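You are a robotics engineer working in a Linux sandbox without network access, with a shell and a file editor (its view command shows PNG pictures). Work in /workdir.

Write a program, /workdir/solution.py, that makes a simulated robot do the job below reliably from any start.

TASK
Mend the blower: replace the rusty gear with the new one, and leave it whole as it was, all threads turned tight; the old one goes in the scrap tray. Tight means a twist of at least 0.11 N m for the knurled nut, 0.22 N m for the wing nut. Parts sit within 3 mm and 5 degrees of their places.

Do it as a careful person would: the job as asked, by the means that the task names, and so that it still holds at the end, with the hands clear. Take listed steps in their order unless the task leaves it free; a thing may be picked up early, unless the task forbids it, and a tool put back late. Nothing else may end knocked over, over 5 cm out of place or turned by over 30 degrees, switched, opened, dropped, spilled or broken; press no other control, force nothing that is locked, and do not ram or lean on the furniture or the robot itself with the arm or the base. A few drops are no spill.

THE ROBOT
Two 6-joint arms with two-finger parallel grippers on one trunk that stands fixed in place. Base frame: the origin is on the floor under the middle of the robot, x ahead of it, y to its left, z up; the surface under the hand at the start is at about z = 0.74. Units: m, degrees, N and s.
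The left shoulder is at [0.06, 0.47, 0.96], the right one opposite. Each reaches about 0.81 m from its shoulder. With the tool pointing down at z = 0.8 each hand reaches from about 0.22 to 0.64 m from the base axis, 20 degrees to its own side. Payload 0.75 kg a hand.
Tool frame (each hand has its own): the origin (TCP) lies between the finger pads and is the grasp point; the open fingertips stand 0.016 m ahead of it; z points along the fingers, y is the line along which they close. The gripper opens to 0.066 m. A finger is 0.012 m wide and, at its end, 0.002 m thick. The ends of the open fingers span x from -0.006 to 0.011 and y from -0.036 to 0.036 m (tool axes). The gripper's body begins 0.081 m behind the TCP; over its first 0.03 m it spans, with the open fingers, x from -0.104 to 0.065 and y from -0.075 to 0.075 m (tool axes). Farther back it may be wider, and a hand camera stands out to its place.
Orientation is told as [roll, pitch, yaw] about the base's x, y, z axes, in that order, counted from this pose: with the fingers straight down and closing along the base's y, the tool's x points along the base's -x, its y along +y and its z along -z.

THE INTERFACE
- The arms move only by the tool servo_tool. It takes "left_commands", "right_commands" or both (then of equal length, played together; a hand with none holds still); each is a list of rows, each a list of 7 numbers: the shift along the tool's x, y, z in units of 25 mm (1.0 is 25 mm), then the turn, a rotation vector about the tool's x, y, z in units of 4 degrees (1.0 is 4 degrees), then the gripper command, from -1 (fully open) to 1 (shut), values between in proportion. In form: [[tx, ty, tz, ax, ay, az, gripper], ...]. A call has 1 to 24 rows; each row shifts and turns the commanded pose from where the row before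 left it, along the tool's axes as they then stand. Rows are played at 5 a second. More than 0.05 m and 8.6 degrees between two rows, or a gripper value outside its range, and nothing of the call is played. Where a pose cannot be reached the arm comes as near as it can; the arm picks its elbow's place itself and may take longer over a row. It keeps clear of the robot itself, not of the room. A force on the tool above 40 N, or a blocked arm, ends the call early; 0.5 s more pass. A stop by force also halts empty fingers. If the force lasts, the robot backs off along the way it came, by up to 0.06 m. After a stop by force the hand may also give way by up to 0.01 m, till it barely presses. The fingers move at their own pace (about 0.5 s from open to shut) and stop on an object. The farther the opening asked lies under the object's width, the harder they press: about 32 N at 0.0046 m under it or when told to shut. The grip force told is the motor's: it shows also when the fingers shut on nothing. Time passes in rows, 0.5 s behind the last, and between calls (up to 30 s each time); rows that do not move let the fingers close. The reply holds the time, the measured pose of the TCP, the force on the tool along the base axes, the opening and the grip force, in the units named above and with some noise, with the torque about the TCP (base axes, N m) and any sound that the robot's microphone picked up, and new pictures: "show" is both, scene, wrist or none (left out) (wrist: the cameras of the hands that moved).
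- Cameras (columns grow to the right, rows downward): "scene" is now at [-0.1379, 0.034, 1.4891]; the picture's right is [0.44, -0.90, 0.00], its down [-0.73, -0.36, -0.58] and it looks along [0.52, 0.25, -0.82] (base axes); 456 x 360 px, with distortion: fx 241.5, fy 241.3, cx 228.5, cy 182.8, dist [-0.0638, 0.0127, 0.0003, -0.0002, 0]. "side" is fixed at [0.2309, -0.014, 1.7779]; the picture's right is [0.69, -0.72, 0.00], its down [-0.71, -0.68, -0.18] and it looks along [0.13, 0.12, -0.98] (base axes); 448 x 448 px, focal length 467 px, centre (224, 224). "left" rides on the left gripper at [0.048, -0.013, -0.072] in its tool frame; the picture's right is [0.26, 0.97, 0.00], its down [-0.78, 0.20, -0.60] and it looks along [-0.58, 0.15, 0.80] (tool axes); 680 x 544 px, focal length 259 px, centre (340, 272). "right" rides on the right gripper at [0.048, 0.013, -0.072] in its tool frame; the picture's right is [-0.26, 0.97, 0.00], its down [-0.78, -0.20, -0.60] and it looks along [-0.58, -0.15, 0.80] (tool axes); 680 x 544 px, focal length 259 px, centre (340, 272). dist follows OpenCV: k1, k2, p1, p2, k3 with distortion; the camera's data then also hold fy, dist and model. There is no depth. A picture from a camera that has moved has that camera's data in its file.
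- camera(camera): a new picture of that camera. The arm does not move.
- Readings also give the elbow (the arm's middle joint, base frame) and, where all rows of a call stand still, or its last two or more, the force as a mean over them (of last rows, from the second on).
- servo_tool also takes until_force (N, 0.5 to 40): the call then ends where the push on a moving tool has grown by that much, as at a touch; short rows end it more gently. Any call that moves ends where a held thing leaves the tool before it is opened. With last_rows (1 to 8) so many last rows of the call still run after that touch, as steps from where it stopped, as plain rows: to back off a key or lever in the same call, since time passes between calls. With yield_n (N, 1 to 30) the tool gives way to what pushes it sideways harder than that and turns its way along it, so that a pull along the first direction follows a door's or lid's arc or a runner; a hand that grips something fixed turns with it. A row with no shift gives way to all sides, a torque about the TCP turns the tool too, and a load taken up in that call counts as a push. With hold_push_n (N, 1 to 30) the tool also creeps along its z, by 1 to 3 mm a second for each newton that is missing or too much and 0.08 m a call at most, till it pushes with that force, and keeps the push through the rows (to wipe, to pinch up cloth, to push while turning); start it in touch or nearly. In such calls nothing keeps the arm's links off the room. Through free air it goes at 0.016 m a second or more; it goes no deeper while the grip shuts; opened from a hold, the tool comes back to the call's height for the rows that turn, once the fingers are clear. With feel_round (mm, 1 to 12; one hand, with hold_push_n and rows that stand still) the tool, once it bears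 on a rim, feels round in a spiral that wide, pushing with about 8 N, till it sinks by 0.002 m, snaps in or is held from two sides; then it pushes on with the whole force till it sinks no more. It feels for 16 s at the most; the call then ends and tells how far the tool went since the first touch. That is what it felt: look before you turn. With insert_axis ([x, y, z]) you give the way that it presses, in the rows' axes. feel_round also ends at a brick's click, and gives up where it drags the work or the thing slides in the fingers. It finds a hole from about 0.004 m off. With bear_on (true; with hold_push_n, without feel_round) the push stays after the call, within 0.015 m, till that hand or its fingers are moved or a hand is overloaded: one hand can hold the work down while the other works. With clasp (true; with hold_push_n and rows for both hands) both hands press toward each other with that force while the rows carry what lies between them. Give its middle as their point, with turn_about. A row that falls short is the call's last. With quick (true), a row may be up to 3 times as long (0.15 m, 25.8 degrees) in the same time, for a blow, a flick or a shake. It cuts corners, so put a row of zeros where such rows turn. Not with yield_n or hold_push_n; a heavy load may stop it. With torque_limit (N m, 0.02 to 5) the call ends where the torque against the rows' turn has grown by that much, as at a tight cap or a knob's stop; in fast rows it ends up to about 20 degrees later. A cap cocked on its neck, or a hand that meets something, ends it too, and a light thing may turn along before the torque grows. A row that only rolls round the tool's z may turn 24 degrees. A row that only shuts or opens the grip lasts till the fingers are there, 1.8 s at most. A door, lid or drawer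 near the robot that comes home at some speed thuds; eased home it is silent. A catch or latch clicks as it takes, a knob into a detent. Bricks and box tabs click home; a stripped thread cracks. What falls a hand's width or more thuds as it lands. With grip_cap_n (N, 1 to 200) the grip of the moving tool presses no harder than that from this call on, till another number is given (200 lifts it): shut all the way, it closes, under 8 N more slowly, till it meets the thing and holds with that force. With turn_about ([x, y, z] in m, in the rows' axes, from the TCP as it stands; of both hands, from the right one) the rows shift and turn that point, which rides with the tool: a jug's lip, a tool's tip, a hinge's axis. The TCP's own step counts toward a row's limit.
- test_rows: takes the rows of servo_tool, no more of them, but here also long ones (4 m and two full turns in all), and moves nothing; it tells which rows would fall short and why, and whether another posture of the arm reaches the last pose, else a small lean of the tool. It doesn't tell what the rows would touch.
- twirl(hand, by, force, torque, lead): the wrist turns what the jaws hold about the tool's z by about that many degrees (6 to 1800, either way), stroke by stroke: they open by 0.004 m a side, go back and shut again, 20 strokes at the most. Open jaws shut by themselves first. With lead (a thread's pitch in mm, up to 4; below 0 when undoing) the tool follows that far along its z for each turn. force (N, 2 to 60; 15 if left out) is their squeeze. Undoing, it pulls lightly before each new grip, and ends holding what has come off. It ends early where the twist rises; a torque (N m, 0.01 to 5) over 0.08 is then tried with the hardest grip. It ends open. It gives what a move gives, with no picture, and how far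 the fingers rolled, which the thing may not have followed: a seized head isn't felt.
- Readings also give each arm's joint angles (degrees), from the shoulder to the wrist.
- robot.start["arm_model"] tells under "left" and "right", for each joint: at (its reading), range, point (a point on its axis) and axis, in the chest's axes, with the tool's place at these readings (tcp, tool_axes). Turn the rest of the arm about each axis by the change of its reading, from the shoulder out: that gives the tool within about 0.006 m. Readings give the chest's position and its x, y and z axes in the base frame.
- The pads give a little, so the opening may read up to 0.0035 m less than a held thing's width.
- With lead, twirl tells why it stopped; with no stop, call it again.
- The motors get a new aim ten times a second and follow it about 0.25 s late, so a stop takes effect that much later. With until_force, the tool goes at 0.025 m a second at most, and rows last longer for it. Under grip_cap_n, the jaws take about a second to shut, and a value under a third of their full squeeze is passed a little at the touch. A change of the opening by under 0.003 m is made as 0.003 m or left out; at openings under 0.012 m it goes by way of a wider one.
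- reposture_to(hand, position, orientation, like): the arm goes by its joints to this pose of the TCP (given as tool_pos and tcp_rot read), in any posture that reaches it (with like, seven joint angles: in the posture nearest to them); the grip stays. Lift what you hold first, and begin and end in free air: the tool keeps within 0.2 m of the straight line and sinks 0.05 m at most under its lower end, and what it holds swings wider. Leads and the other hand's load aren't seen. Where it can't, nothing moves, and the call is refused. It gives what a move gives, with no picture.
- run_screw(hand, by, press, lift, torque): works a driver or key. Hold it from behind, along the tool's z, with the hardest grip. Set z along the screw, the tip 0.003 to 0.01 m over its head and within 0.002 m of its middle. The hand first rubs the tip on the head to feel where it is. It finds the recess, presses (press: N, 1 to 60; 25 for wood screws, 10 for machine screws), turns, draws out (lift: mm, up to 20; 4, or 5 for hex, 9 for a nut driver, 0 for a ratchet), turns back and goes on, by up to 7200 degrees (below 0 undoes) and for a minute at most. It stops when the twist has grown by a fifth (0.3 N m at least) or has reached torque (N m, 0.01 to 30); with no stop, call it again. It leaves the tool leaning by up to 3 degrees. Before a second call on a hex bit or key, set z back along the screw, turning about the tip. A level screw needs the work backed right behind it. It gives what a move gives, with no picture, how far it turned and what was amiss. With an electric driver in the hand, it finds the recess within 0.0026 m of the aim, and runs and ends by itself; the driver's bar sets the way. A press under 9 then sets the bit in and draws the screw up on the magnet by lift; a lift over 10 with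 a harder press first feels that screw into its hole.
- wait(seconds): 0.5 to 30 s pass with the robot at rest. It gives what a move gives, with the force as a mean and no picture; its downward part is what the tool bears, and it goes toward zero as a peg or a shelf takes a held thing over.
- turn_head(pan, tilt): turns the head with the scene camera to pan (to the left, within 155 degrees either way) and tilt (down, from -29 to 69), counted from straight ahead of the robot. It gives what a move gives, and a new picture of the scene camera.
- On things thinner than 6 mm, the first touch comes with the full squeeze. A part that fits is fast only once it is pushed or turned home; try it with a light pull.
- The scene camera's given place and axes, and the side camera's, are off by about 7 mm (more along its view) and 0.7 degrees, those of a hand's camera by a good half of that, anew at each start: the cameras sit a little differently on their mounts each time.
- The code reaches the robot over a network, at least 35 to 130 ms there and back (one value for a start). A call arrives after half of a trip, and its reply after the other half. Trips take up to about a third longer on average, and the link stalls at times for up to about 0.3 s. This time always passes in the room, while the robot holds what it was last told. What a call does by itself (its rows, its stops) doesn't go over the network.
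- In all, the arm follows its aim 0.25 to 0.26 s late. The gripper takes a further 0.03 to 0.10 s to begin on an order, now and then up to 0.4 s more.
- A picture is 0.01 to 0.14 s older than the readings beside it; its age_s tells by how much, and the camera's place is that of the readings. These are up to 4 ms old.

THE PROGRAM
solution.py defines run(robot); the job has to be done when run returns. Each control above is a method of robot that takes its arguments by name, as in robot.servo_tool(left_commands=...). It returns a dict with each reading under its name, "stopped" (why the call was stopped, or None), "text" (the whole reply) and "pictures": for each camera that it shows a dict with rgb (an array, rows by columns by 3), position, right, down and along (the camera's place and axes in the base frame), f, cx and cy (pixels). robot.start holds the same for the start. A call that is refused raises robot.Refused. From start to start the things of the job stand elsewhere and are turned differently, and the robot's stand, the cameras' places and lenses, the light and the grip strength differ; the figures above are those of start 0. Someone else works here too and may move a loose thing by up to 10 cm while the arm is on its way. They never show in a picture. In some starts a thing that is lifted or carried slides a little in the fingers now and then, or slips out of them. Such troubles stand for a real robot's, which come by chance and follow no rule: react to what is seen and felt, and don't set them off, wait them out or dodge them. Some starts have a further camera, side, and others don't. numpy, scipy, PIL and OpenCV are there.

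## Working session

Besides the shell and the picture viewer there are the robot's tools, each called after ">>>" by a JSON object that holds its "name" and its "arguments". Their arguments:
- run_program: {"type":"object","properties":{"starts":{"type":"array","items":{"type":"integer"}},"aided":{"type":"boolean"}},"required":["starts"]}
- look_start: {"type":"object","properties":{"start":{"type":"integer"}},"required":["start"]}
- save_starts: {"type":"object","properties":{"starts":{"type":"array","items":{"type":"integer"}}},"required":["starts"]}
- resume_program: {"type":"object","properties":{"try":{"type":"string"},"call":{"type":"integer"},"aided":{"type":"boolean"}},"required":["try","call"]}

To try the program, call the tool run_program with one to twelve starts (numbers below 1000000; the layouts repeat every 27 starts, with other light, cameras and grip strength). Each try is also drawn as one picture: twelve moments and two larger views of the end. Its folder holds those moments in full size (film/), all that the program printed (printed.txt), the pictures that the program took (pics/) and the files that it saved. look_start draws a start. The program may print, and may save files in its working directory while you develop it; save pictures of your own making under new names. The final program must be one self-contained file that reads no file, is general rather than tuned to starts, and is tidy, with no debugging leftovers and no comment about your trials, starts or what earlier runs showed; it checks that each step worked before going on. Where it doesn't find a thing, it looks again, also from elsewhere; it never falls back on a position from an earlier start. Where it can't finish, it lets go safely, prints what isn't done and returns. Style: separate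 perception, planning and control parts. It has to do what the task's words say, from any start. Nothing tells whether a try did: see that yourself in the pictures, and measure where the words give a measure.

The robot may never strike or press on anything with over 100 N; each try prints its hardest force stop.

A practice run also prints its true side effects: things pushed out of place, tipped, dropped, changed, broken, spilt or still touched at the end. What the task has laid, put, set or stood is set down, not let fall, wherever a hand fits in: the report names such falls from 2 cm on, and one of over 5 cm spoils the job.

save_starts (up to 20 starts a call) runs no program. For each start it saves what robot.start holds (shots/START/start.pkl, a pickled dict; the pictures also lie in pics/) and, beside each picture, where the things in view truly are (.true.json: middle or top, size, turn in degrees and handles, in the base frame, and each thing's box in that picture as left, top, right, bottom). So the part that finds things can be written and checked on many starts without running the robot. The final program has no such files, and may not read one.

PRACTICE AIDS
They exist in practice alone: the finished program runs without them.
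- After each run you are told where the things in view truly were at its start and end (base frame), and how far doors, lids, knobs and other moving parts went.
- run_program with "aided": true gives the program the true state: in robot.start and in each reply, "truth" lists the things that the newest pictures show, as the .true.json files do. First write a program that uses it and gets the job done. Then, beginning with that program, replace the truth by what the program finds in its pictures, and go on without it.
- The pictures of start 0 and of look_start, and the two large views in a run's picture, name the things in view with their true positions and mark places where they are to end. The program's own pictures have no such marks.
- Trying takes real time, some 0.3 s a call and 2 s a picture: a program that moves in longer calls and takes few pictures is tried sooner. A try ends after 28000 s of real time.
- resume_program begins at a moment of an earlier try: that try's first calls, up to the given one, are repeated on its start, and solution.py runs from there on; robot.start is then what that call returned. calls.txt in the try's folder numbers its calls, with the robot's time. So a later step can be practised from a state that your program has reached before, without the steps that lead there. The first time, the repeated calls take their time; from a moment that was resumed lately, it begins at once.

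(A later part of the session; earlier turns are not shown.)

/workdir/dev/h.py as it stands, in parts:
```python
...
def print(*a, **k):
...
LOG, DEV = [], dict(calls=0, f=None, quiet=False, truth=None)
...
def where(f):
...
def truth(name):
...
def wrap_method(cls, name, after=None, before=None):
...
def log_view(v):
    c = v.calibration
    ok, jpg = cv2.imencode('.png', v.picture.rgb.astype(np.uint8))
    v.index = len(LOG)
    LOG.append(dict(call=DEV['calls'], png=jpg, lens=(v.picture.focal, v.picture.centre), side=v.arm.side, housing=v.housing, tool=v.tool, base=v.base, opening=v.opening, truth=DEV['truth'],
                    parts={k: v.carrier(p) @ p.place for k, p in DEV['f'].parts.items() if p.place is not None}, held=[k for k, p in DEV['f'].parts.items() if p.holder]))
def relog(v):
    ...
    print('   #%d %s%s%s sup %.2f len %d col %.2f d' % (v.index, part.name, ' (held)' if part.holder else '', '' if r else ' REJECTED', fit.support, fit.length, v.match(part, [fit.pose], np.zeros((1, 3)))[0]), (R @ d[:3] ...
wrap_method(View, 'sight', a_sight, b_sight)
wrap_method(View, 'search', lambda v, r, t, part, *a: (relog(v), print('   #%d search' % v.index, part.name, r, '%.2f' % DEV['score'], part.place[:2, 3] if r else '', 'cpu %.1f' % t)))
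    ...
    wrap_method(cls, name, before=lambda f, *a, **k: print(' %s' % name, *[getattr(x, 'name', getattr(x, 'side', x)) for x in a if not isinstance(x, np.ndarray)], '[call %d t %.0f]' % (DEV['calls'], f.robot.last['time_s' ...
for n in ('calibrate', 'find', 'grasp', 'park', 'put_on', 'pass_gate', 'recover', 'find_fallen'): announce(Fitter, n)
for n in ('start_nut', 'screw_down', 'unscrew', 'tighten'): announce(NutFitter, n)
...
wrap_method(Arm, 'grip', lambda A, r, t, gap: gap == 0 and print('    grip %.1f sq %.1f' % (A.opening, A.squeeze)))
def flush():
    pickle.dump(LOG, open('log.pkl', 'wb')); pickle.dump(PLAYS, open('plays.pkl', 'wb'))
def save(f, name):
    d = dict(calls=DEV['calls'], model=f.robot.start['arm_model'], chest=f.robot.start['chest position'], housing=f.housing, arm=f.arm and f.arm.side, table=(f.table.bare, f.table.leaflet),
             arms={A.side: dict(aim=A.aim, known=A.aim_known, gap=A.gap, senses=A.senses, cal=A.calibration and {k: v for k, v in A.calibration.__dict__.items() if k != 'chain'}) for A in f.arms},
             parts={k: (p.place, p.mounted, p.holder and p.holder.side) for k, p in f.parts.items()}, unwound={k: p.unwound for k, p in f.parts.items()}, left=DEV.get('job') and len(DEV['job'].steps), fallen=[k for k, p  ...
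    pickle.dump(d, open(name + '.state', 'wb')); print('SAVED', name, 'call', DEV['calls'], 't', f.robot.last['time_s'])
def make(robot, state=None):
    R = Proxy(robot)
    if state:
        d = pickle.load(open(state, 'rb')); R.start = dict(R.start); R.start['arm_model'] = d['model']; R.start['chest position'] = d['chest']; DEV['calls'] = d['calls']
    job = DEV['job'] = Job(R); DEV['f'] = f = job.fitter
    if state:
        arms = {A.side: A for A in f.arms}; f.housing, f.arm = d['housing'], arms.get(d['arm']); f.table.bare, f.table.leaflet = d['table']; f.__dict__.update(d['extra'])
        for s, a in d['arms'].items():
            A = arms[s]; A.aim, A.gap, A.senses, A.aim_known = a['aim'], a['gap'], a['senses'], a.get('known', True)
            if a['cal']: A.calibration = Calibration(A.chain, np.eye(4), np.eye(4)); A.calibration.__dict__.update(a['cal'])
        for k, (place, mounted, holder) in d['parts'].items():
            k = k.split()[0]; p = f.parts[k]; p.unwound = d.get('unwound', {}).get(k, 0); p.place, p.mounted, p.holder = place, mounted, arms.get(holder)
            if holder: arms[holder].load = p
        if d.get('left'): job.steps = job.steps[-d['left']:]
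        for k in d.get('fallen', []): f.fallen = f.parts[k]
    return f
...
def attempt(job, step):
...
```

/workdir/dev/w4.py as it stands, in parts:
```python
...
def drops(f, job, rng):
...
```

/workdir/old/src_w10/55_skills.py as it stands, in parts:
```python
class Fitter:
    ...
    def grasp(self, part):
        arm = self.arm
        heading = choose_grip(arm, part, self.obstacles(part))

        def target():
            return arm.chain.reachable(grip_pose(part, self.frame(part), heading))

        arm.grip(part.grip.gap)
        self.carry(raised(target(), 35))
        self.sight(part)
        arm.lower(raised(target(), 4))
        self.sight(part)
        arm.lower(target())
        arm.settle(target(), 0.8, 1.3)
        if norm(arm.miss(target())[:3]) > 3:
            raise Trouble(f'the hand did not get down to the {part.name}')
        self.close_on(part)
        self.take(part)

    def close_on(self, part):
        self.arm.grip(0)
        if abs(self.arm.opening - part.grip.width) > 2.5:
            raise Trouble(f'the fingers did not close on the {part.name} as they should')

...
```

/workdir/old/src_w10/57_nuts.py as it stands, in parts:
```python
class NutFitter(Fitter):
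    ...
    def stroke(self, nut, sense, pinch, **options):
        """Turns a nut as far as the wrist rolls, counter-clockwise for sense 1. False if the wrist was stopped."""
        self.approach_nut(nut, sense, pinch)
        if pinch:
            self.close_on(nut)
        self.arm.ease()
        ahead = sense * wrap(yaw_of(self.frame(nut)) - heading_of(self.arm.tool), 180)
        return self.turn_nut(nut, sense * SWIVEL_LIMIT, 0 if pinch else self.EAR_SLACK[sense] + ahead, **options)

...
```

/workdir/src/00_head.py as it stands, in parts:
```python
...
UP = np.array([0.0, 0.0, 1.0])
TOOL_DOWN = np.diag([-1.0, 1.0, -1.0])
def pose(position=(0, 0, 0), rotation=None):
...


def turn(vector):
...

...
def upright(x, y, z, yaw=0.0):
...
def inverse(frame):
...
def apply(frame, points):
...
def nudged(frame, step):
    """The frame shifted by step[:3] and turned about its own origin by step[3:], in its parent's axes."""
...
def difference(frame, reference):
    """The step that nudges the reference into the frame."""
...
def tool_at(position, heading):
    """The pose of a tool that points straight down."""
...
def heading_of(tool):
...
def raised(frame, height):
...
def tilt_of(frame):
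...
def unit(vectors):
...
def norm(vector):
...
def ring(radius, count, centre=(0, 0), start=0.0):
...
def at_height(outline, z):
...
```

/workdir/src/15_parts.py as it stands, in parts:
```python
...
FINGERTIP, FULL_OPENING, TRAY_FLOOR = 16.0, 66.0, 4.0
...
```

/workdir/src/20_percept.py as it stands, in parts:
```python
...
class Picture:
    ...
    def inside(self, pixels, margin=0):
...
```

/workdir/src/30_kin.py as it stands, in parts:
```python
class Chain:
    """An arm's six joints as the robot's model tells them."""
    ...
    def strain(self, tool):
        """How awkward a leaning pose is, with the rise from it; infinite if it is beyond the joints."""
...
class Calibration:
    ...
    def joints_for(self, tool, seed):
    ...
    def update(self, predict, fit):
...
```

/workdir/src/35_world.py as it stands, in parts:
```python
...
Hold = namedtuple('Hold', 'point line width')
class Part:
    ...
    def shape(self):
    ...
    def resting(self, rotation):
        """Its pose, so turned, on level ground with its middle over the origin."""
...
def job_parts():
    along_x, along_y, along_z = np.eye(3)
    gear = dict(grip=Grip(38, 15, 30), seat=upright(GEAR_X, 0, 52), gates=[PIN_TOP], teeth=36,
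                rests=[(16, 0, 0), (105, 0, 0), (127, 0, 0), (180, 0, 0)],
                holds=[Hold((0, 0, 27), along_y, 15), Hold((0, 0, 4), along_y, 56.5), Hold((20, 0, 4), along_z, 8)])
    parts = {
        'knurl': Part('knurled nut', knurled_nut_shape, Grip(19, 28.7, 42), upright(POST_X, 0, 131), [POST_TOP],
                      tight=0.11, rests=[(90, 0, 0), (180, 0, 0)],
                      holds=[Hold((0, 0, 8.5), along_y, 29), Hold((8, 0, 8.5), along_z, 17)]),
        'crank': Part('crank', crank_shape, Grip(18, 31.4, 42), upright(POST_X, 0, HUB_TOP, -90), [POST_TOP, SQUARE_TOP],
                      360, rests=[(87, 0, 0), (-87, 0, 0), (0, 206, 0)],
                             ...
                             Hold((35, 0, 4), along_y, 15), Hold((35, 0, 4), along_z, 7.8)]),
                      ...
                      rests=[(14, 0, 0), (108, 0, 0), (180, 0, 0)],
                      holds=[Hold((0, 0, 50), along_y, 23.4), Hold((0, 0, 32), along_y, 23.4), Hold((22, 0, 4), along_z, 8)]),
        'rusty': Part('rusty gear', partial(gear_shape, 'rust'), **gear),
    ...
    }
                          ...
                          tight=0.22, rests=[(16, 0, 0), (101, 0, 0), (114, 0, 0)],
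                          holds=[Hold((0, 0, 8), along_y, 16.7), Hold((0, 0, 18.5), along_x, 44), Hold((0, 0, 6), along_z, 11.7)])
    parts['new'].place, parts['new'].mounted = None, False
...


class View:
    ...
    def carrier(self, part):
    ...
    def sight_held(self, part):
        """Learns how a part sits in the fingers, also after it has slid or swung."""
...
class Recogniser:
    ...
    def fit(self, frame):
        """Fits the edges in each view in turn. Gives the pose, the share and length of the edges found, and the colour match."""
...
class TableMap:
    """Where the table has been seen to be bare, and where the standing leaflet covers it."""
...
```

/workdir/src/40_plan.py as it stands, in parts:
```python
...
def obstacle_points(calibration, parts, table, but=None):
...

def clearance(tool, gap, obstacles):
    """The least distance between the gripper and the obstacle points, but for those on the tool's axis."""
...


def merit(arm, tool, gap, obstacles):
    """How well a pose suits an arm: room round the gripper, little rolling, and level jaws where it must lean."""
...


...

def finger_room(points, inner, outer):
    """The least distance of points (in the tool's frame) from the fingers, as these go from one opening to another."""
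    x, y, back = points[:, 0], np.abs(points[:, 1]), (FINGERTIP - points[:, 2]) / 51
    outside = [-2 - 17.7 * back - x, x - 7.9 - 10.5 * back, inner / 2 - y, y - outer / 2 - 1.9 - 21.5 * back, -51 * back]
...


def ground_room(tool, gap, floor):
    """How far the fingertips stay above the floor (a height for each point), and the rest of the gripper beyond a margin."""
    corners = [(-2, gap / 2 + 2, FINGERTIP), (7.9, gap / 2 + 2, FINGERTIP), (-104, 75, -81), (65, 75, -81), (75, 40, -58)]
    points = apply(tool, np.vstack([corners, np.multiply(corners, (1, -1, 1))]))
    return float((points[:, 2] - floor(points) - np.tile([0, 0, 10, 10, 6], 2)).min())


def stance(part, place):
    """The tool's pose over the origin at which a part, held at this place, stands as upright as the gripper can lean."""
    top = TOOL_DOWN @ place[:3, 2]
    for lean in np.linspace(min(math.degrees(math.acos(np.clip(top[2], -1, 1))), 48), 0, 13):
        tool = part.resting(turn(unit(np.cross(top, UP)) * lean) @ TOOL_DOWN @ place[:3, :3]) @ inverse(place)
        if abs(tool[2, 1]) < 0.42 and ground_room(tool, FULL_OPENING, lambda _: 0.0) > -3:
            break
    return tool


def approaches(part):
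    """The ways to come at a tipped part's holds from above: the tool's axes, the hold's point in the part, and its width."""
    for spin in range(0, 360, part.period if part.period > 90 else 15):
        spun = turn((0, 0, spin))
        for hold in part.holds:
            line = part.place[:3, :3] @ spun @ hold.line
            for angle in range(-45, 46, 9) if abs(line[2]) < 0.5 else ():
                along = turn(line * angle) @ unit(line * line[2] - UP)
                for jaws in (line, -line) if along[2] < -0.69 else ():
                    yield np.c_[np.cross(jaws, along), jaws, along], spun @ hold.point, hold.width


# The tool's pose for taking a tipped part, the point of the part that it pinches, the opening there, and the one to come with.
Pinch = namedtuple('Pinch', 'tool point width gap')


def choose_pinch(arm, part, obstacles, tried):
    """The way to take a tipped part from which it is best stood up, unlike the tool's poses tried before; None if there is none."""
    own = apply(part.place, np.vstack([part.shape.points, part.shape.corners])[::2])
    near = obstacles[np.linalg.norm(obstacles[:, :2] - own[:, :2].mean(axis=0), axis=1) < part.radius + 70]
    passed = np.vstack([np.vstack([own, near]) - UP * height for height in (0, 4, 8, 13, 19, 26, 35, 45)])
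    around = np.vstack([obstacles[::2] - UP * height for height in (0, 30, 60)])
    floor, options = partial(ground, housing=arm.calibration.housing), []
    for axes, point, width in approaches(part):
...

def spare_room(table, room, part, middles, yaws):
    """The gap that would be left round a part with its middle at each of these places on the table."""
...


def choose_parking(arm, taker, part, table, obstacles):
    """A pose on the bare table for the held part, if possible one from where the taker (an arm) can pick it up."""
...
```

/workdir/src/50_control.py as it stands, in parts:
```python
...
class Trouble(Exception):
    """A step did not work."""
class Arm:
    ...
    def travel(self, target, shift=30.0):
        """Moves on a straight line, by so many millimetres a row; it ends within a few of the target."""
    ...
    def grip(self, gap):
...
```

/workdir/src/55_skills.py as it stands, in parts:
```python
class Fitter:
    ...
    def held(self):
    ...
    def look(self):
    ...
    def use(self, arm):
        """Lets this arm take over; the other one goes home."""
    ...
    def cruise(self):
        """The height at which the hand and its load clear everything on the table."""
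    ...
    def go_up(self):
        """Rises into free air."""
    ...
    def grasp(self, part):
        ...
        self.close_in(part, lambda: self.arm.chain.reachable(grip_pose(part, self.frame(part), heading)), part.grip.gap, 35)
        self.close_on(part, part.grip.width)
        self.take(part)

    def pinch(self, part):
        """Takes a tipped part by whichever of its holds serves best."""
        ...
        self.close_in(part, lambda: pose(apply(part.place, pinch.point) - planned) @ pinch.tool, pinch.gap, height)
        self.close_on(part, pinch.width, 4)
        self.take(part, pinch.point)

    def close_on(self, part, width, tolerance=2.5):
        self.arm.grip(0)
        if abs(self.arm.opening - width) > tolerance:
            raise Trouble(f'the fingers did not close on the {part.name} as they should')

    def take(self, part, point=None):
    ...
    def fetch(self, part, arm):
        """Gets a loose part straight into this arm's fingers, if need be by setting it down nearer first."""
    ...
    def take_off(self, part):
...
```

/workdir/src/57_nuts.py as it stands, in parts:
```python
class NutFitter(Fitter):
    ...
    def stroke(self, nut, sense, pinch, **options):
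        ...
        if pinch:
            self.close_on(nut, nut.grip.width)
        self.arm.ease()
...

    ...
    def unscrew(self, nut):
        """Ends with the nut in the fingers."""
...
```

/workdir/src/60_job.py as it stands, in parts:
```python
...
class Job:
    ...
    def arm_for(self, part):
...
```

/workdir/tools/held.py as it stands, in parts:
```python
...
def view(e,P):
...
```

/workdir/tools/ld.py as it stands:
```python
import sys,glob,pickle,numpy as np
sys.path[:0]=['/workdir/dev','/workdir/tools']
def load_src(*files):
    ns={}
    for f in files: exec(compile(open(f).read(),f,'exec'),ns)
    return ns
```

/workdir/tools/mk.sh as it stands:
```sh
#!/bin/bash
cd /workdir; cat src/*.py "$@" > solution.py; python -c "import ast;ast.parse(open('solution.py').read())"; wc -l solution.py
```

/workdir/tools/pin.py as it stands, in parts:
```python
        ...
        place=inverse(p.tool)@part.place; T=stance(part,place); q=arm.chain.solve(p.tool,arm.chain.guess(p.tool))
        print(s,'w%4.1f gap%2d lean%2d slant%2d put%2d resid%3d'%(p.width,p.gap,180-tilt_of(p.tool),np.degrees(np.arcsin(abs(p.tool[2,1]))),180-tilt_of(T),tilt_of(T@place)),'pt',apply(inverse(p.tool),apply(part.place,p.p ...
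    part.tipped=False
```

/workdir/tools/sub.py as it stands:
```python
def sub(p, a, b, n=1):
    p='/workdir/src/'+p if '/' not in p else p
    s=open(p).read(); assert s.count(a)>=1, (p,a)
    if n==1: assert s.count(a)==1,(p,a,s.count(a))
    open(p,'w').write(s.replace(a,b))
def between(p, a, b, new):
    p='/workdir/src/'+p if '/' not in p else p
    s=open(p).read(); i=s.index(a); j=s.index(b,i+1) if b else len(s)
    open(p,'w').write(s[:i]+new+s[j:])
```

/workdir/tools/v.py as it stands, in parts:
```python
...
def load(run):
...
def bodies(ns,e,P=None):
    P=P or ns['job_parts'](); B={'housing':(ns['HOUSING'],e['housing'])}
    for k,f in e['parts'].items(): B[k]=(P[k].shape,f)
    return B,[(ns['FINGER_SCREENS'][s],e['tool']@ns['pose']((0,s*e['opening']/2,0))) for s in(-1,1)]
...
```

```bash
cd /workdir; cat > /tmp/a.py <<'E'
import sys,time; sys.path.insert(0,'/workdir/tools')
from held import *
import types
D=pickle.load(open('out/drops.pkl','rb')); P=job_parts(); C=pickle.load(open('out/recposes.pkl','rb'))
st=pickle.load(open('shots/0/start.pkl','rb')); CH={s:Chain(st,s) for s in('left','right')}
for n in map(int,sys.argv[1:]):
    d=D[n]; e=d['views'][-1]; v=view(e,P); part=P[d['name']]; part.tipped=True; part.place=C[n]
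    H=inverse(e['base'])@e['housing']; chain=CH[e['side']]
    obstacles=obstacle_points(types.SimpleNamespace(housing=H),P.values(),TableMap(),part)
    own = apply(part.place, np.vstack([part.shape.points, part.shape.corners])[::2])
    near = obstacles[np.linalg.norm(obstacles[:, :2] - own[:, :2].mean(axis=0), axis=1) < part.radius + 70]
    sw=lambda p:np.vstack([p - UP * height for height in (0, 4, 8, 13, 19, 26, 35, 45)])
    around = np.vstack([obstacles[::2] - UP * height for height in (0, 30, 60)]); floor=partial(ground,housing=H)
    print(n,d['name'],'axes z',part.place[2,:3].round(2)*100,'lowest %.1f'%(own[:,2].min()-740),'truth',d['truth'][0][2],'dz %.1f'%(apply(part.place,part.middle)[2]-d['truth'][0][0][2]*1000))
    rows=[]
    for axes,point,width in approaches(part):
        t0 = pose(apply(part.place, point) - axes @ (3, 0, FINGERTIP - 5), axes); s=chain.strain(t0)
        if s>100: continue
        for aside, depth, gap in product((0, -3, 3), (8, 5, 2.5), (min(width + 16, 66), 66)):
            tool = t0 @ pose((aside, 0, depth - 5)); I=inverse(tool)
            def bs(p): b=apply(I,p); return b[np.abs(b[:,1])>width/2+1.5]
            r=[ground_room(tool,gap,floor),finger_room(bs(own),0,gap),finger_room(apply(I,sw(own)),gap,gap),finger_room(bs(near),0,gap),finger_room(apply(I,sw(near)),gap,gap),clearance(tool,gap,around)]
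            rows.append((min(r),width,gap,180-tilt_of(tool),np.array(r)))
    for w in sorted({r[1] for r in rows}):
        b=max([r for r in rows if r[1]==w],key=lambda r:r[0]); print('    w%.0f gap%d lean%d'%b[1:4],b[4])
    part.tipped=False
E
python /tmp/a.py 34 54 75 79 20 0 7 14 29 32 46 52 65 59 15 51
```

```text
34 bridge axes z [  0. -54.  84.] lowest -1.7 truth 147 dz -1.4
54 bridge axes z [ 0. 35. 94.] lowest -0.5 truth 21 dz 0.1
    w37 gap53 lean20 [ -2.4 100.    4.9   1.9   1.9   0. ]
75 bridge axes z [ -0. -26.  97.] lowest -0.0 truth 15 dz -0.3
    w37 gap53 lean14 [ -1.1 100.    5.6  52.   52.   43.5]
79 crank axes z [-14. -99.   7.] lowest -0.0 truth 87 dz 1.5
    w8 gap23 lean9 [11.4  7.   7.  -1.2 -1.2  0. ]
20 crank axes z [ -4. -99.  10.] lowest -4.7 truth 87 dz -1.9
    w8 gap23 lean10 [ 6.6  9.4  6.6 22.9 22.9 13.8]
    w22 gap38 lean18 [ 7.9 27.2  7.2 -2.8 -2.8  0. ]
0 inner axes z [ 25.  95. -18.] lowest -0.3 truth 97 dz 0.7
    w12 gap27 lean13 [ 3.5  3.2  3.6  6.7  6.7 10.9]
    w44 gap60 lean14 [ -3.  100.    5.7   2.8   3.5   0. ]
7 inner axes z [-27.   3.  96.] lowest 1.4 truth 16 dz 1.6
    w17 gap32 lean1 [  3.1 100.    6.8   0.4   0.4   0. ]
    w44 gap66 lean17 [-21.5 100.    7.6  -9.   -7.2   0. ]
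14 inner axes z [ -4.  91. -41.] lowest 0.5 truth 114 dz 1.0
    w44 gap66 lean2 [-46.  100.   10.2 -14.9  -6.7   0. ]
29 inner axes z [ 24.  95. -18.] lowest -0.6 truth 101 dz 0.9
    w12 gap27 lean28 [-3.5 -1.4  0.6 -5.9 -3.3  0. ]
    w44 gap60 lean13 [ -3.3 100.    5.8  24.3  12.5  14.7]
32 inner axes z [ 18.  96. -21.] lowest 0.9 truth 101 dz 1.9
    w12 gap27 lean37 [-4.1 -3.1 -0.6 -2.9 -3.   0. ]
    w44 gap60 lean10 [ -0.9 100.    6.3  12.8  12.8   0. ]
46 inner axes z [ 20.  97. -15.] lowest -0.2 truth 101 dz 0.7
    w12 gap27 lean12 [ 3.3  1.2  2.4 -4.9 -2.7  0. ]
    w44 gap60 lean11 [ -2.4 100.    6.1   5.3   5.3  11.7]
52 inner axes z [ -2.  91. -41.] lowest 2.0 truth 114 dz 2.1
    w44 gap66 lean9 [-45.6 100.   10.4 -17.6  -5.5   0. ]
65 inner axes z [-59.  78. -23.] lowest 3.6 truth 101 dz 4.9
    w12 gap27 lean16 [11.5  0.4  1.8  1.1  2.   0. ]
59 outer axes z [ 43.  88. -18.] lowest -11.1 truth 87 dz -8.4
    w12 gap27 lean20 [-3.1 -0.1  1.  -2.  -2.   0. ]
    w44 gap60 lean25 [-15.7 100.    4.2 -13.2  -6.7   0. ]
15 outer axes z [  7.  97. -22.] lowest -0.5 truth 101 dz 0.2
    w12 gap27 lean12 [ 2.5  2.6  3.6 22.6 22.6  4.1]
    w44 gap60 lean3 [  1.  100.    7.1  -4.5  -2.4   0. ]
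51 new axes z [  2.  81. -59.] lowest 0.6 truth 126 dz 2.9
    w15 gap31 lean38 [-3.  -7.2 -7.2 -0.9 -2.1  0. ]
    w56 gap66 lean42 [  5.3 100.    0.8   5.5   5.5   3.8]
```

```bash
cd /workdir; cat > /tmp/e.py <<'E'
from sub import *
between('40_plan.py', "def clearance(tool, gap, obstacles):", "def merit(", '''def off_pads(points):
    """How far points (in the tool's frame) lie outside the fingers' outline, as seen along the jaws; below 0 inside."""
    x, back = points[:, 0], FINGERTIP - points[:, 2]
    return np.max([-2 - 0.35 * back - x, x - 7.9 - 0.21 * back, -back, back - 51], axis=0)


def finger_room(points, inner, outer):
    """The least distance of points (in the tool's frame) from the fingers, as these go from one opening to another."""
    y, back = np.abs(points[:, 1]), FINGERTIP - points[:, 2]
    return float(np.max([off_pads(points), inner / 2 - y, y - outer / 2 - 1.9 - 0.42 * back], axis=0).min(initial=100))


def clearance(tool, gap, obstacles):
    """The least distance between the gripper and the obstacle points, but for those on the tool's axis or at its tips."""
    boxes = np.array([[(-30, gap / 2 + 5, -81), (24, gap / 2 + 28, -35)],
                      [(24, 0, -110), (75, 40, -58)], [(-104, 0, -250), (65, 75, -81)]])
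    points = apply(inverse(tool), obstacles)
    points = points[(points[:, 2] < 10) & (np.abs(np.linalg.norm(points[:, :2], axis=1) - 100) < 86)]
    points[:, 1] = np.abs(points[:, 1])
    outside = np.maximum(np.maximum(boxes[:, 0] - points[:, None], points[:, None] - boxes[:, 1]), 0)
    return float(np.linalg.norm(outside, axis=2).min(initial=finger_room(points, gap, gap)))


''')
between('40_plan.py', "def finger_room(points, inner, outer):\n    \"\"\"The least distance of points (in the tool's frame) from the fingers, as these go from one opening to another.\"\"\"\n    x, y, back", "def spare_room(", '''def ground_room(tool, gap, floor):
    """How far the fingertips stay above the floor (a height for each point), and the rest of the gripper beyond a margin."""
    corners = [(-2, gap / 2 + 2, FINGERTIP), (7.9, gap / 2 + 2, FINGERTIP), (-104, 75, -81), (65, 75, -81), (75, 40, -58)]
    points = apply(tool, np.vstack([corners, np.multiply(corners, (1, -1, 1))]))
    return float((points[:, 2] - floor(points) - np.tile([0, 0, 10, 10, 6], 2)).min())


def stance(part, place):
    """The tool's pose over the origin at which a part, held at this place, stands as upright as the gripper can lean."""
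    top = TOOL_DOWN @ place[:3, 2]
    for lean in np.linspace(min(tilt_of(TOOL_DOWN @ place[:3, :3]), 48), 0, 13):
        tool = part.resting(turn(unit(np.cross(top, UP)) * lean) @ TOOL_DOWN @ place[:3, :3]) @ inverse(place)
        if abs(tool[2, 1]) < 0.42 and ground_room(tool, FULL_OPENING, lambda _: 0.0) > -3:
            break
    return tool


def holds_of(part):
    """A tipped part's holds in the base frame, each with what speaks against it; the last ones just span it."""
    for spin in range(0, 360, part.period if part.period > 90 else 15):
        frame = part.place @ upright(0, 0, 0, spin)
        for point, line, width in part.holds:
            if abs((line := frame[:3, :3] @ line)[2]) < 0.6:
                yield Hold(apply(frame, point), line, width), 50 * abs(line[2]) + 0.3 * norm(point - part.middle)
    corners, middle = apply(part.place, part.shape.corners), apply(part.place, part.middle)
    for line in at_height(ring(1, 18)[:9], 0):
        along = (corners - middle) @ line
        point = np.r_[(middle + line * (along.min() + along.max()) / 2)[:2], corners[:, 2].min() + 4]
        if np.ptp(along) < FULL_OPENING - 8:
            yield Hold(point, line, np.ptp(along)), 70


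# The tool's pose for taking a tipped part, the point of the part that it pinches, and the opening to come with.
Pinch = namedtuple('Pinch', 'tool point gap')


def approaches(part, tried):
    """The ways to come at a tipped part with level jaws, cheapest first: cost, the tool's axes and the hold."""
    options = []
    for (hold, cost), half_turn, lean in product(holds_of(part), (-90, 90), range(-45, 46, 9)):
        heading = math.degrees(math.atan2(hold.line[1], hold.line[0])) + half_turn
        axes = tool_at((0, 0, 0), heading)[:3, :3] @ turn((0, lean, 0))
        tool = pose(hold.point - axes @ (3, 0, FINGERTIP - 5), axes)
        place = inverse(tool) @ part.place
        cost += max(tilt_of(stance(part, place) @ place) - 12, 0) + 0.2 * abs(lean)
        options.append((cost + 20 * sum(norm(difference(tool, other)) < 20 for other in tried), tool, hold))
    return sorted(options, key=lambda option: option[0])


def choose_pinch(arm, part, obstacles, tried):
    """The way to take a tipped part from which it is best stood up, unlike the tool's poses tried before; None if there is none."""
    own = apply(part.place, np.vstack([part.shape.points, part.shape.corners])[::2])
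    near = np.vstack([own, obstacles[np.linalg.norm(obstacles[:, :2] - own[:, :2].mean(axis=0), axis=1) < part.radius + 70]])
    passed = np.vstack([near - UP * height for height in (0, 4, 8, 13, 19, 26, 35, 45)])
    around = np.vstack([obstacles[::2] - UP * height for height in (0, 30, 60)])
    floor, least, best = partial(ground, housing=arm.calibration.housing), math.inf, None
    for cost, first, hold in approaches(part, tried):
        if cost >= least or (cost := cost + arm.chain.strain(first)) >= least:
            continue
        ends = hold.point + np.outer((-0.5, 0.5), hold.line) * hold.width
        for aside, deeper, gap in product((0, -3, 3), (0, 3, 8), (min(hold.width + 16, FULL_OPENING), FULL_OPENING)):
            tool = first @ pose((aside, 0, deeper))
            tool = raised(tool, max(1 - ground_room(tool, gap, floor), 0))
            bite = -off_pads(apply(inverse(tool), ends)).max()
            if bite < -0.5:
                continue
            beside = apply(inverse(tool), near)
            beside = beside[np.abs(beside[:, 1]) > hold.width / 2 + 1.5]
            room = min(finger_room(beside, 0, gap), finger_room(apply(inverse(tool), passed), gap, gap))
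            total = cost + 5 * max(4 - room, 0) + 3 * max(6 - bite, 0) + gap / 20
            if room > 0.5 and total < least and clearance(tool, gap, around) > 0.5:
                least, best = total, Pinch(tool, apply(inverse(part.place), hold.point), gap)
    return best


''')
sub('40_plan.py', "cost, the tool's axes and the hold", "cost, the tool's pose and the hold")
sub('35_world.py', ", Hold((20, 0, 4), along_z, 8)])", "])")
sub('35_world.py', ''',
                      holds=[Hold((0, 0, 8.5), along_y, 29), Hold((8, 0, 8.5), along_z, 17)])''', ''', holds=[Hold((0, 0, 8.5), along_y, 29)])''')
sub('35_world.py', ", Hold((22, 0, 4), along_z, 8)])", "])")
sub('35_world.py', ", Hold((0, 0, 6), along_z, 11.7)])", "])")
sub('55_skills.py', '''        self.close_on(part, pinch.width, 4)
''', '''        self.arm.grip(0)
        if self.arm.opening < 2:
            raise Trouble(f'the fingers missed the {part.name}')
''')
sub('55_skills.py', "self.close_on(part, part.grip.width)", "self.close_on(part)")
sub('55_skills.py', "def close_on(self, part, width, tolerance=2.5):", "def close_on(self, part):")
sub('55_skills.py', "abs(self.arm.opening - width) > tolerance", "abs(self.arm.opening - part.grip.width) > 2.5")
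sub('57_nuts.py', "self.close_on(nut, nut.grip.width)", "self.close_on(nut)")
sub('/workdir/tools/pin.py', "'w%4.1f gap%2d lean%2d slant%2d put%2d resid%3d'%(p.width,p.gap,180-tilt_of(p.tool),np.degrees(np.arcsin(abs(p.tool[2,1]))),", "'%s gap%2d lean%2d put%2d resid%3d'%(p.point.round().astype(int),p.gap,180-tilt_of(p.tool),")
E
PYTHONPATH=tools python /tmp/e.py && tools/mk.sh; (timeout 500 python tools/pin.py 0 2 > out/s0.txt & timeout 500 python tools/pin.py 1 2 > out/s1.txt; wait); cat out/s0.txt out/s1.txt | sort -k2,2 -k1,1n | sed 's/  */ /g'
```

```text
2253 solution.py
 2 bridge t 11 z21 r440 hd283 [0 0 4] gap53 lean 0 put 8 resid 2 pt [3. 8.] q [ -0. 47. -87.] 0.1s
24 bridge t 90 z18 r418 hd207 [0 0 4] gap24 lean 0 put24 resid 66 pt [3. 8.] q [ 0. 43. 79.] 0.1s
34 bridge t 32 z12 r308 hd153 [0 0 4] gap53 lean17 put21 resid 15 pt [4. 6.] q [ 14. 49. -154.] 0.4s
54 bridge t 20 z10 r456 hd174 [45 0 4] gap53 lean 0 put 3 resid 17 pt [3. 7.] q [-0. 56. -6.] 0.3s
60 bridge t 9 z27 r307 hd193 [0 0 4] gap53 lean 0 put 7 resid 1 pt [3. 8.] q [ -0. 32. -124.] 0.1s
75 bridge t 14 z 8 r424 hd286 [0 0 4] gap53 lean 0 put 3 resid 11 pt [3. 8.] q [ -0. 44. -100.] 0.3s
 6 crank t 87 z14 r331 hd240 [79 0 42] gap38 lean27 put48 resid 12 pt [6. 8.] q [ -9. 65. 167.] 0.0s
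20 crank t 84 z13 r427 hd165 [35 0 4] gap23 lean 8 put19 resid 64 pt [3. 8.] q [ 13. 44. -91.] 0.1s
31 crank t 86 z13 r437 hd286 [78 0 42] gap38 lean27 put48 resid 11 pt [3. 8.] q [45. 40. 49.] 0.0s
71 crank t 87 z15 r455 hd143 [79 0 42] gap38 lean 8 put47 resid 30 pt [3. 8.] q [ 0. 28. -0.] 0.0s
79 crank t 85 z16 r532 hd156 NONE 0.1s
 0 inner t100 z 8 r457 hd159 [-3 -4 13] gap59 lean18 put43 resid 38 pt [-0. 14.] q [24. 50. 72.] 0.4s
 7 inner t 15 z15 r352 hd126 [3 0 2] gap45 lean27 put 9 resid 6 pt [ 2. 13.] q [68. 26. 53.] 1.0s
14 inner t114 z 7 r507 hd119 [-1 -2 15] gap51 lean17 put11 resid 91 pt [ 5. 13.] q [ 16. 74. -127.] 0.5s
22 inner t105 z 8 r494 hd343 [ 0 0 18] gap60 lean45 put44 resid 16 pt [ 5. 13.] q [-55. 60. 127.] 0.1s
29 inner t100 z 7 r310 hd245 [ 0 0 18] gap60 lean17 put48 resid 34 pt [ 1. 11.] q [26. 40. 46.] 0.2s
32 inner t101 z 8 r391 hd124 [ 0 0 19] gap60 lean45 put43 resid 12 pt [ 4. 12.] q [ 55. 58. -143.] 0.2s
46 inner t 98 z 7 r368 hd176 [ 0 0 18] gap60 lean 8 put48 resid 41 pt [-0. 11.] q [ -14. 25. -125.] 0.2s
52 inner t114 z 9 r564 hd122 NONE 0.4s
58 inner t116 z10 r418 hd168 [ 0 0 18] gap60 lean36 put47 resid 32 pt [ 1. 10.] q [77. 33. 46.] 0.2s
65 inner t103 z19 r485 hd175 [ 7 -10 15] gap54 lean27 put23 resid106 pt [ 1. 12.] q [ 15. 86. -150.] 0.9s
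21 knurl t 3 z60 r452 hd 64 [0 0 9] gap45 lean 0 put 3 resid 0 pt [3. 8.] q [ -0. 54. -68.] 0.9s
45 knurl t 1 z59 r454 hd 61 [0 0 8] gap66 lean 0 put 1 resid 0 pt [3. 8.] q [ -0. 55. -33.] 1.0s
57 knurl t176 z10 r391 hd151 [0 0 8] gap45 lean36 put48 resid 92 pt [ 3. 11.] q [24. 77. 30.] 0.4s
64 knurl t 92 z16 r368 hd142 [0 0 8] gap45 lean 8 put48 resid 53 pt [3. 8.] q [ 15. 38. -105.] 0.6s
72 knurl t173 z 9 r397 hd186 [0 0 9] gap45 lean36 put47 resid 89 pt [3. 8.] q [28. 72. 34.] 0.2s
80 knurl t177 z57 r439 hd 81 [0 0 9] gap45 lean45 put48 resid 85 pt [ 1. 10.] q [77. 42. 49.] 0.6s
 5 new t126 z17 r412 hd196 [0 0 4] gap66 lean17 put43 resid 64 pt [3. 3.] q [-11. 65. 152.] 0.5s
12 new t 4 z69 r432 hd 78 [ 0 0 27] gap31 lean 0 put 4 resid 0 pt [3. 8.] q [ 0. 55. 41.] 0.3s
19 new t 0 z67 r428 hd 63 [ 0 0 27] gap31 lean 0 put 0 resid 0 pt [3. 8.] q [ -0. 53. -149.] 0.7s
27 new t 99 z26 r287 hd200 [ 0 0 27] gap66 lean45 put48 resid 6 pt [3. 8.] q [ 27. 74. -159.] 0.3s
37 new t 26 z26 r332 hd139 [ 0 0 27] gap31 lean 0 put26 resid 0 pt [3. 8.] q [ 0. 37. 137.] 0.4s
51 new t125 z18 r416 hd122 [ -5 -14 22] gap66 lean 0 put24 resid101 pt [ 6. 12.] q [ -0. 43. -134.] 2.3s
63 new t177 z18 r352 hd153 [0 0 4] gap66 lean45 put47 resid 86 pt [3. 3.] q [57. 56. 33.] 0.9s
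70 new t 0 z67 r608 hd 46 [ 0 0 27] gap31 lean18 put17 resid 0 pt [3. 8.] q [ 11. 56. 145.] 0.4s
78 new t125 z16 r408 hd162 [0 0 4] gap66 lean 8 put43 resid 72 pt [3. 8.] q [-1. 30. 5.] 0.5s
 8 outer t102 z60 r477 hd 45 [-2 -6 14] gap47 lean 0 put 4 resid 98 pt [ 0. 14.] q [ -0. 56. -90.] 1.3s
15 outer t102 z 7 r348 hd168 [ 2 -3 14] gap58 lean 8 put44 resid 50 pt [-0. 14.] q [ -16. 25. -115.] 0.5s
23 outer t115 z 7 r505 hd163 [ 0 0 18] gap60 lean36 put48 resid 31 pt [-0. 13.] q [53. 45. 66.] 0.1s
33 outer t 18 z15 r431 hd124 [0 0 8] gap32 lean18 put 5 resid 0 pt [ 0. 11.] q [-11. 67. 150.] 0.4s
40 outer t116 z 8 r253 hd247 [ 0 0 19] gap60 lean36 put47 resid 32 pt [ 0. 12.] q [78. 37. 14.] 0.1s
47 outer t 0 z63 r533 hd 71 [ 0 0 18] gap60 lean 0 put 0 resid 0 pt [3. 8.] q [ -0. 68. -138.] 0.2s
59 outer t100 z 1 r315 hd146 NONE 0.7s
66 outer t102 z19 r485 hd175 [ 7 -10 15] gap54 lean 8 put 7 resid103 pt [ 0. 11.] q [ 6. 62. -145.] 0.9s
74 outer t113 z 8 r464 hd318 [ 0 0 19] gap60 lean36 put47 resid 29 pt [ 0. 11.] q [39. 65. 52.] 0.1s
 4 rusty t 15 z18 r430 hd239 [ 0 0 27] gap31 lean 0 put15 resid 0 pt [3. 8.] q [ -0. 47. -77.] 0.3s
18 rusty t 19 z30 r337 hd173 [ 0 0 27] gap31 lean 0 put19 resid 0 pt [3. 8.] q [ 0. 38. 68.] 0.4s
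26 rusty t126 z17 r376 hd135 [ 6 -14 20] gap66 lean45 put40 resid 52 pt [ 7. 15.] q [ 75. 47. -149.] 2.6s
36 rusty t 0 z66 r356 hd 50 [ 0 0 27] gap31 lean 0 put 0 resid 0 pt [3. 8.] q [ -0. 46. -106.] 0.7s
43 rusty t126 z16 r354 hd147 [ 0 0 27] gap66 lean45 put47 resid 33 pt [ 2. 10.] q [ 72. 48. -153.] 0.2s
50 rusty t111 z23 r484 hd145 [ 0 0 27] gap66 lean45 put48 resid 18 pt [3. 8.] q [ 43. 77. -130.] 0.2s
56 rusty t126 z16 r558 hd197 [0 0 4] gap66 lean27 put48 resid 51 pt [3. 8.] q [ 21. 23. 144.] 0.3s
62 rusty t126 z18 r337 hd173 [0 0 4] gap66 lean17 put44 resid 64 pt [3. 8.] q [-27. 41. 123.] 0.5s
69 rusty t 9 z22 r462 hd165 [ 0 0 27] gap31 lean 0 put 9 resid 0 pt [3. 8.] q [ -0. 51. -115.] 0.3s
77 rusty t126 z17 r333 hd219 [0 0 4] gap66 lean18 put48 resid 60 pt [3. 3.] q [ 1. 59. 1.] 0.4s
 3 wheel t 6 z39 r523 hd237 [ 0 0 32] gap39 lean 0 put 6 resid 0 pt [3. 8.] q [ 0. 64. 2.] 0.2s
10 wheel t 13 z43 r424 hd267 [ 0 0 32] gap39 lean 0 put13 resid 0 pt [3. 8.] q [ 0. 48. 63.] 0.2s
17 wheel t110 z18 r298 hd176 [ 0 0 32] gap39 lean36 put48 resid 26 pt [3. 8.] q [26. 66. 25.] 0.1s
25 wheel t110 z18 r466 hd170 [ 0 0 32] gap39 lean18 put48 resid 44 pt [3. 8.] q [10. 79. 29.] 0.1s
35 wheel t 10 z37 r353 hd312 [ 0 0 32] gap39 lean 0 put10 resid 0 pt [3. 8.] q [ -0. 39. -70.] 0.2s
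49 wheel t103 z23 r541 hd160 [ 0 0 32] gap39 lean45 put48 resid 10 pt [3. 8.] q [ 43. 82. -120.] 0.1s
55 wheel t 85 z32 r450 hd178 [ 0 0 32] gap39 lean27 put48 resid 10 pt [3. 8.] q [ 28. 65. -126.] 0.1s
61 wheel t125 z11 r137 hd354 NONE 1.6s
76 wheel t102 z24 r439 hd195 [ 0 0 50] gap39 lean45 put47 resid 9 pt [3. 8.] q [ 33. 89. -139.] 0.2s
```

```bash
cd /workdir; cat > /tmp/e.py <<'E'
from sub import *
H='/workdir/dev/h.py'
sub(H, "wrap_method(View, 'sight', a_sight, b_sight)", "wrap_method(View, 'best_fit', a_sight, b_sight)")
sub(H, "unwound={k: p.unwound for k, p in f.parts.items()},", "unwound={k: p.unwound for k, p in f.parts.items()}, tipped={k: (p.tipped, p.width) for k, p in f.parts.items()},")
sub(H, "            if holder: arms[holder].load = p\n", "            p.tipped, p.width = d.get('tipped', {}).get(k, (False, p.grip.width if p.grip else 0))\n            if holder: arms[holder].load = p\n")
sub(H, "'recover', 'find_fallen'): announce", "'recover', 'find_fallen', 'pinch', 'set_down'): announce")
sub(H, "parts={k: v.carrier(p) @ p.place for k, p in DEV['f'].parts.items() if p.place is not None}, held=", "parts={k: v.carrier(p) @ p.place for k, p in DEV['f'].parts.items() if p.place is not None}, tipped=[k for k, p in DEV['f'].parts.items() if p.tipped], held=")
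sub(H, "def flush():", '''def near_truth(part, frame):
    c = apply(frame, part.middle); t = sorted(truth('wing nut' if 'wing' in part.name else part.name), key=lambda x: norm(np.array(x[0]) * 1000 - c))
    return 'true: off %s tilt %s' % ((np.array(t[0][0]) * 1000 - c).round(), t[0][2]) if t else 'no truth'
def a_rfit(R, r, t, frame): DEV['rfits'].append(r)
wrap_method(Recogniser, 'fit', a_rfit)
def a_rec(R, r, t, point):
    for v, _ in R.views: relog(v)
    if not DEV['rfits']: return print('   recognise: nothing')
    frame, s, l, c = max(DEV['rfits'], key=lambda fit: fit[1] * math.sqrt(fit[2]) * fit[3])
    print('   #%d recognise' % R.views[1][0].index, R.part.name, r, 'sup %.2f len %d col %.2f tilt %.0f at' % (s, l, c, tilt_of(frame)), apply(frame, R.part.middle).round(), near_truth(R.part, frame), 'cpu %.0f' % t)
wrap_method(Recogniser, 'recognise', a_rec, lambda R, point: DEV.update(rfits=[]))
_choose_pinch = choose_pinch
def choose_pinch(arm, part, obstacles, tried):
    p = _choose_pinch(arm, part, obstacles, tried)
    if p:
        place = inverse(p.tool) @ part.place; T = stance(part, place)
        print('   plan point', p.point.round(), 'gap %d lean %d put %d resid %d q' % (p.gap, 180 - tilt_of(p.tool), 180 - tilt_of(T), tilt_of(T @ place)), arm.joints_for(p.tool).round())
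    return p
wrap_method(Fitter, 'let_go', before=lambda f, on_pins=False: f.held.tipped and print('   letting go tilt %.0f' % tilt_of(f.frame(f.held)), where(f), near_truth(f.held, f.frame(f.held))))
def flush():''')
sub('/workdir/tools/v.py', "B[k]=(P[k].shape,f)", "B[k]=(P[k].shapes[k in e.get('tipped',[])],f)")
E
PYTHONPATH=tools python /tmp/e.py
cat > dev/w5.py <<'E'
def drop(f, part, rng, goal):
    A = f.arm; f.go_up(); f.look().sight_held(part)
    above = goal @ inverse(part.place); above = raised(above, f.cruise() - above[2, 3]); s = rng.uniform(0.3, 0.95)
    here = A.tool; target = tool_at(here[:3, 3] + s * (above[:3, 3] - here[:3, 3]), heading_of(here))
    axis = np.r_[ring(1, 1, start=rng.uniform(0, 360))[0], 0] * rng.uniform(0, 20)
    A.travel(nudged(target, np.r_[0, 0, 0, axis]))
    A.gap = FULL_OPENING; d = unit(above[:3, 3] - here[:3, 3]) * 40
    try: A.travel(nudged(A.tool, np.r_[d[:2], 0, 0, 0, 0]))
    except Trouble: pass
    A.grip(FULL_OPENING); A.grip(0)
def drops(f, job, rng, keys):
    for key in keys:
        part = f.parts[key]; t0 = f.robot.last['time_s']
        def get():
            f.use(job.arm_for(part))
            if part.mounted:
                f.unscrew(part) if part.tight else f.take_off(part)
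                goal = choose_parking(f.arm, f.arm, part, f.table, f.obstacles())
            else:
                f.fetch(part, f.arm); goal = f.arm.calibration.housing @ part.seat
            drop(f, part, rng, goal)
        job.ATTEMPTS = 2
        if not job.attempt(get): print('RESULT', key, 'not got'); return
        print('DROP', key); save(f, 'd_' + key); n0 = len(f.pinches_tried); t0 = f.robot.last['time_s']
        job.ATTEMPTS = 4
        ok = job.attempt(f.recover)
        print('RESULT', key, ok, 'pinches', len(f.pinches_tried) - n0, 'mounted' * part.mounted, 't %.0f' % (f.robot.last['time_s'] - t0), near_truth(part, f.frame(part)))
        if not ok:
            f.fallen = None; job.attempt(f.recover); f.fallen = None
        if part.mounted and key != 'new': job.attempt(partial(job.strip, part))
        flush()
@guarded
def run(robot):
    f = make(robot); job = DEV['job']; job.ATTEMPTS = 3
    rng = np.random.default_rng(int(abs(robot.start['left_tool_pos'][0]) * 1e5 + abs(robot.start['right_tool_pos'][1]) * 1e4))
    job.attempt(job.steps[0][1])
    drops(f, job, rng, ('knurl', 'crank', 'inner', 'outer', 'bridge', 'wheel', 'rusty', 'new'))
E
tools/mk.sh dev/h.py dev/w5.py; cat tools/tr.sh
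```

```text
2436 solution.py
#!/bin/bash
# troubles of runs
for d in /workdir/runs/$1*; do echo "== $(basename $d)"; grep -nE "Trouble|REJECTED|^   \[[0-9]+\]|Not done|Traceback|Error|search|doubt (3|15|50)|survey" $d/trace.txt | grep -vE "torque grew by|it sank and bears" | cut -c1-${2:-190} | awk '{k=$0; gsub(/[0-9.\-]+/,"",k); if(k!=p) print; p=k}' | head -${3:-30}; done
```

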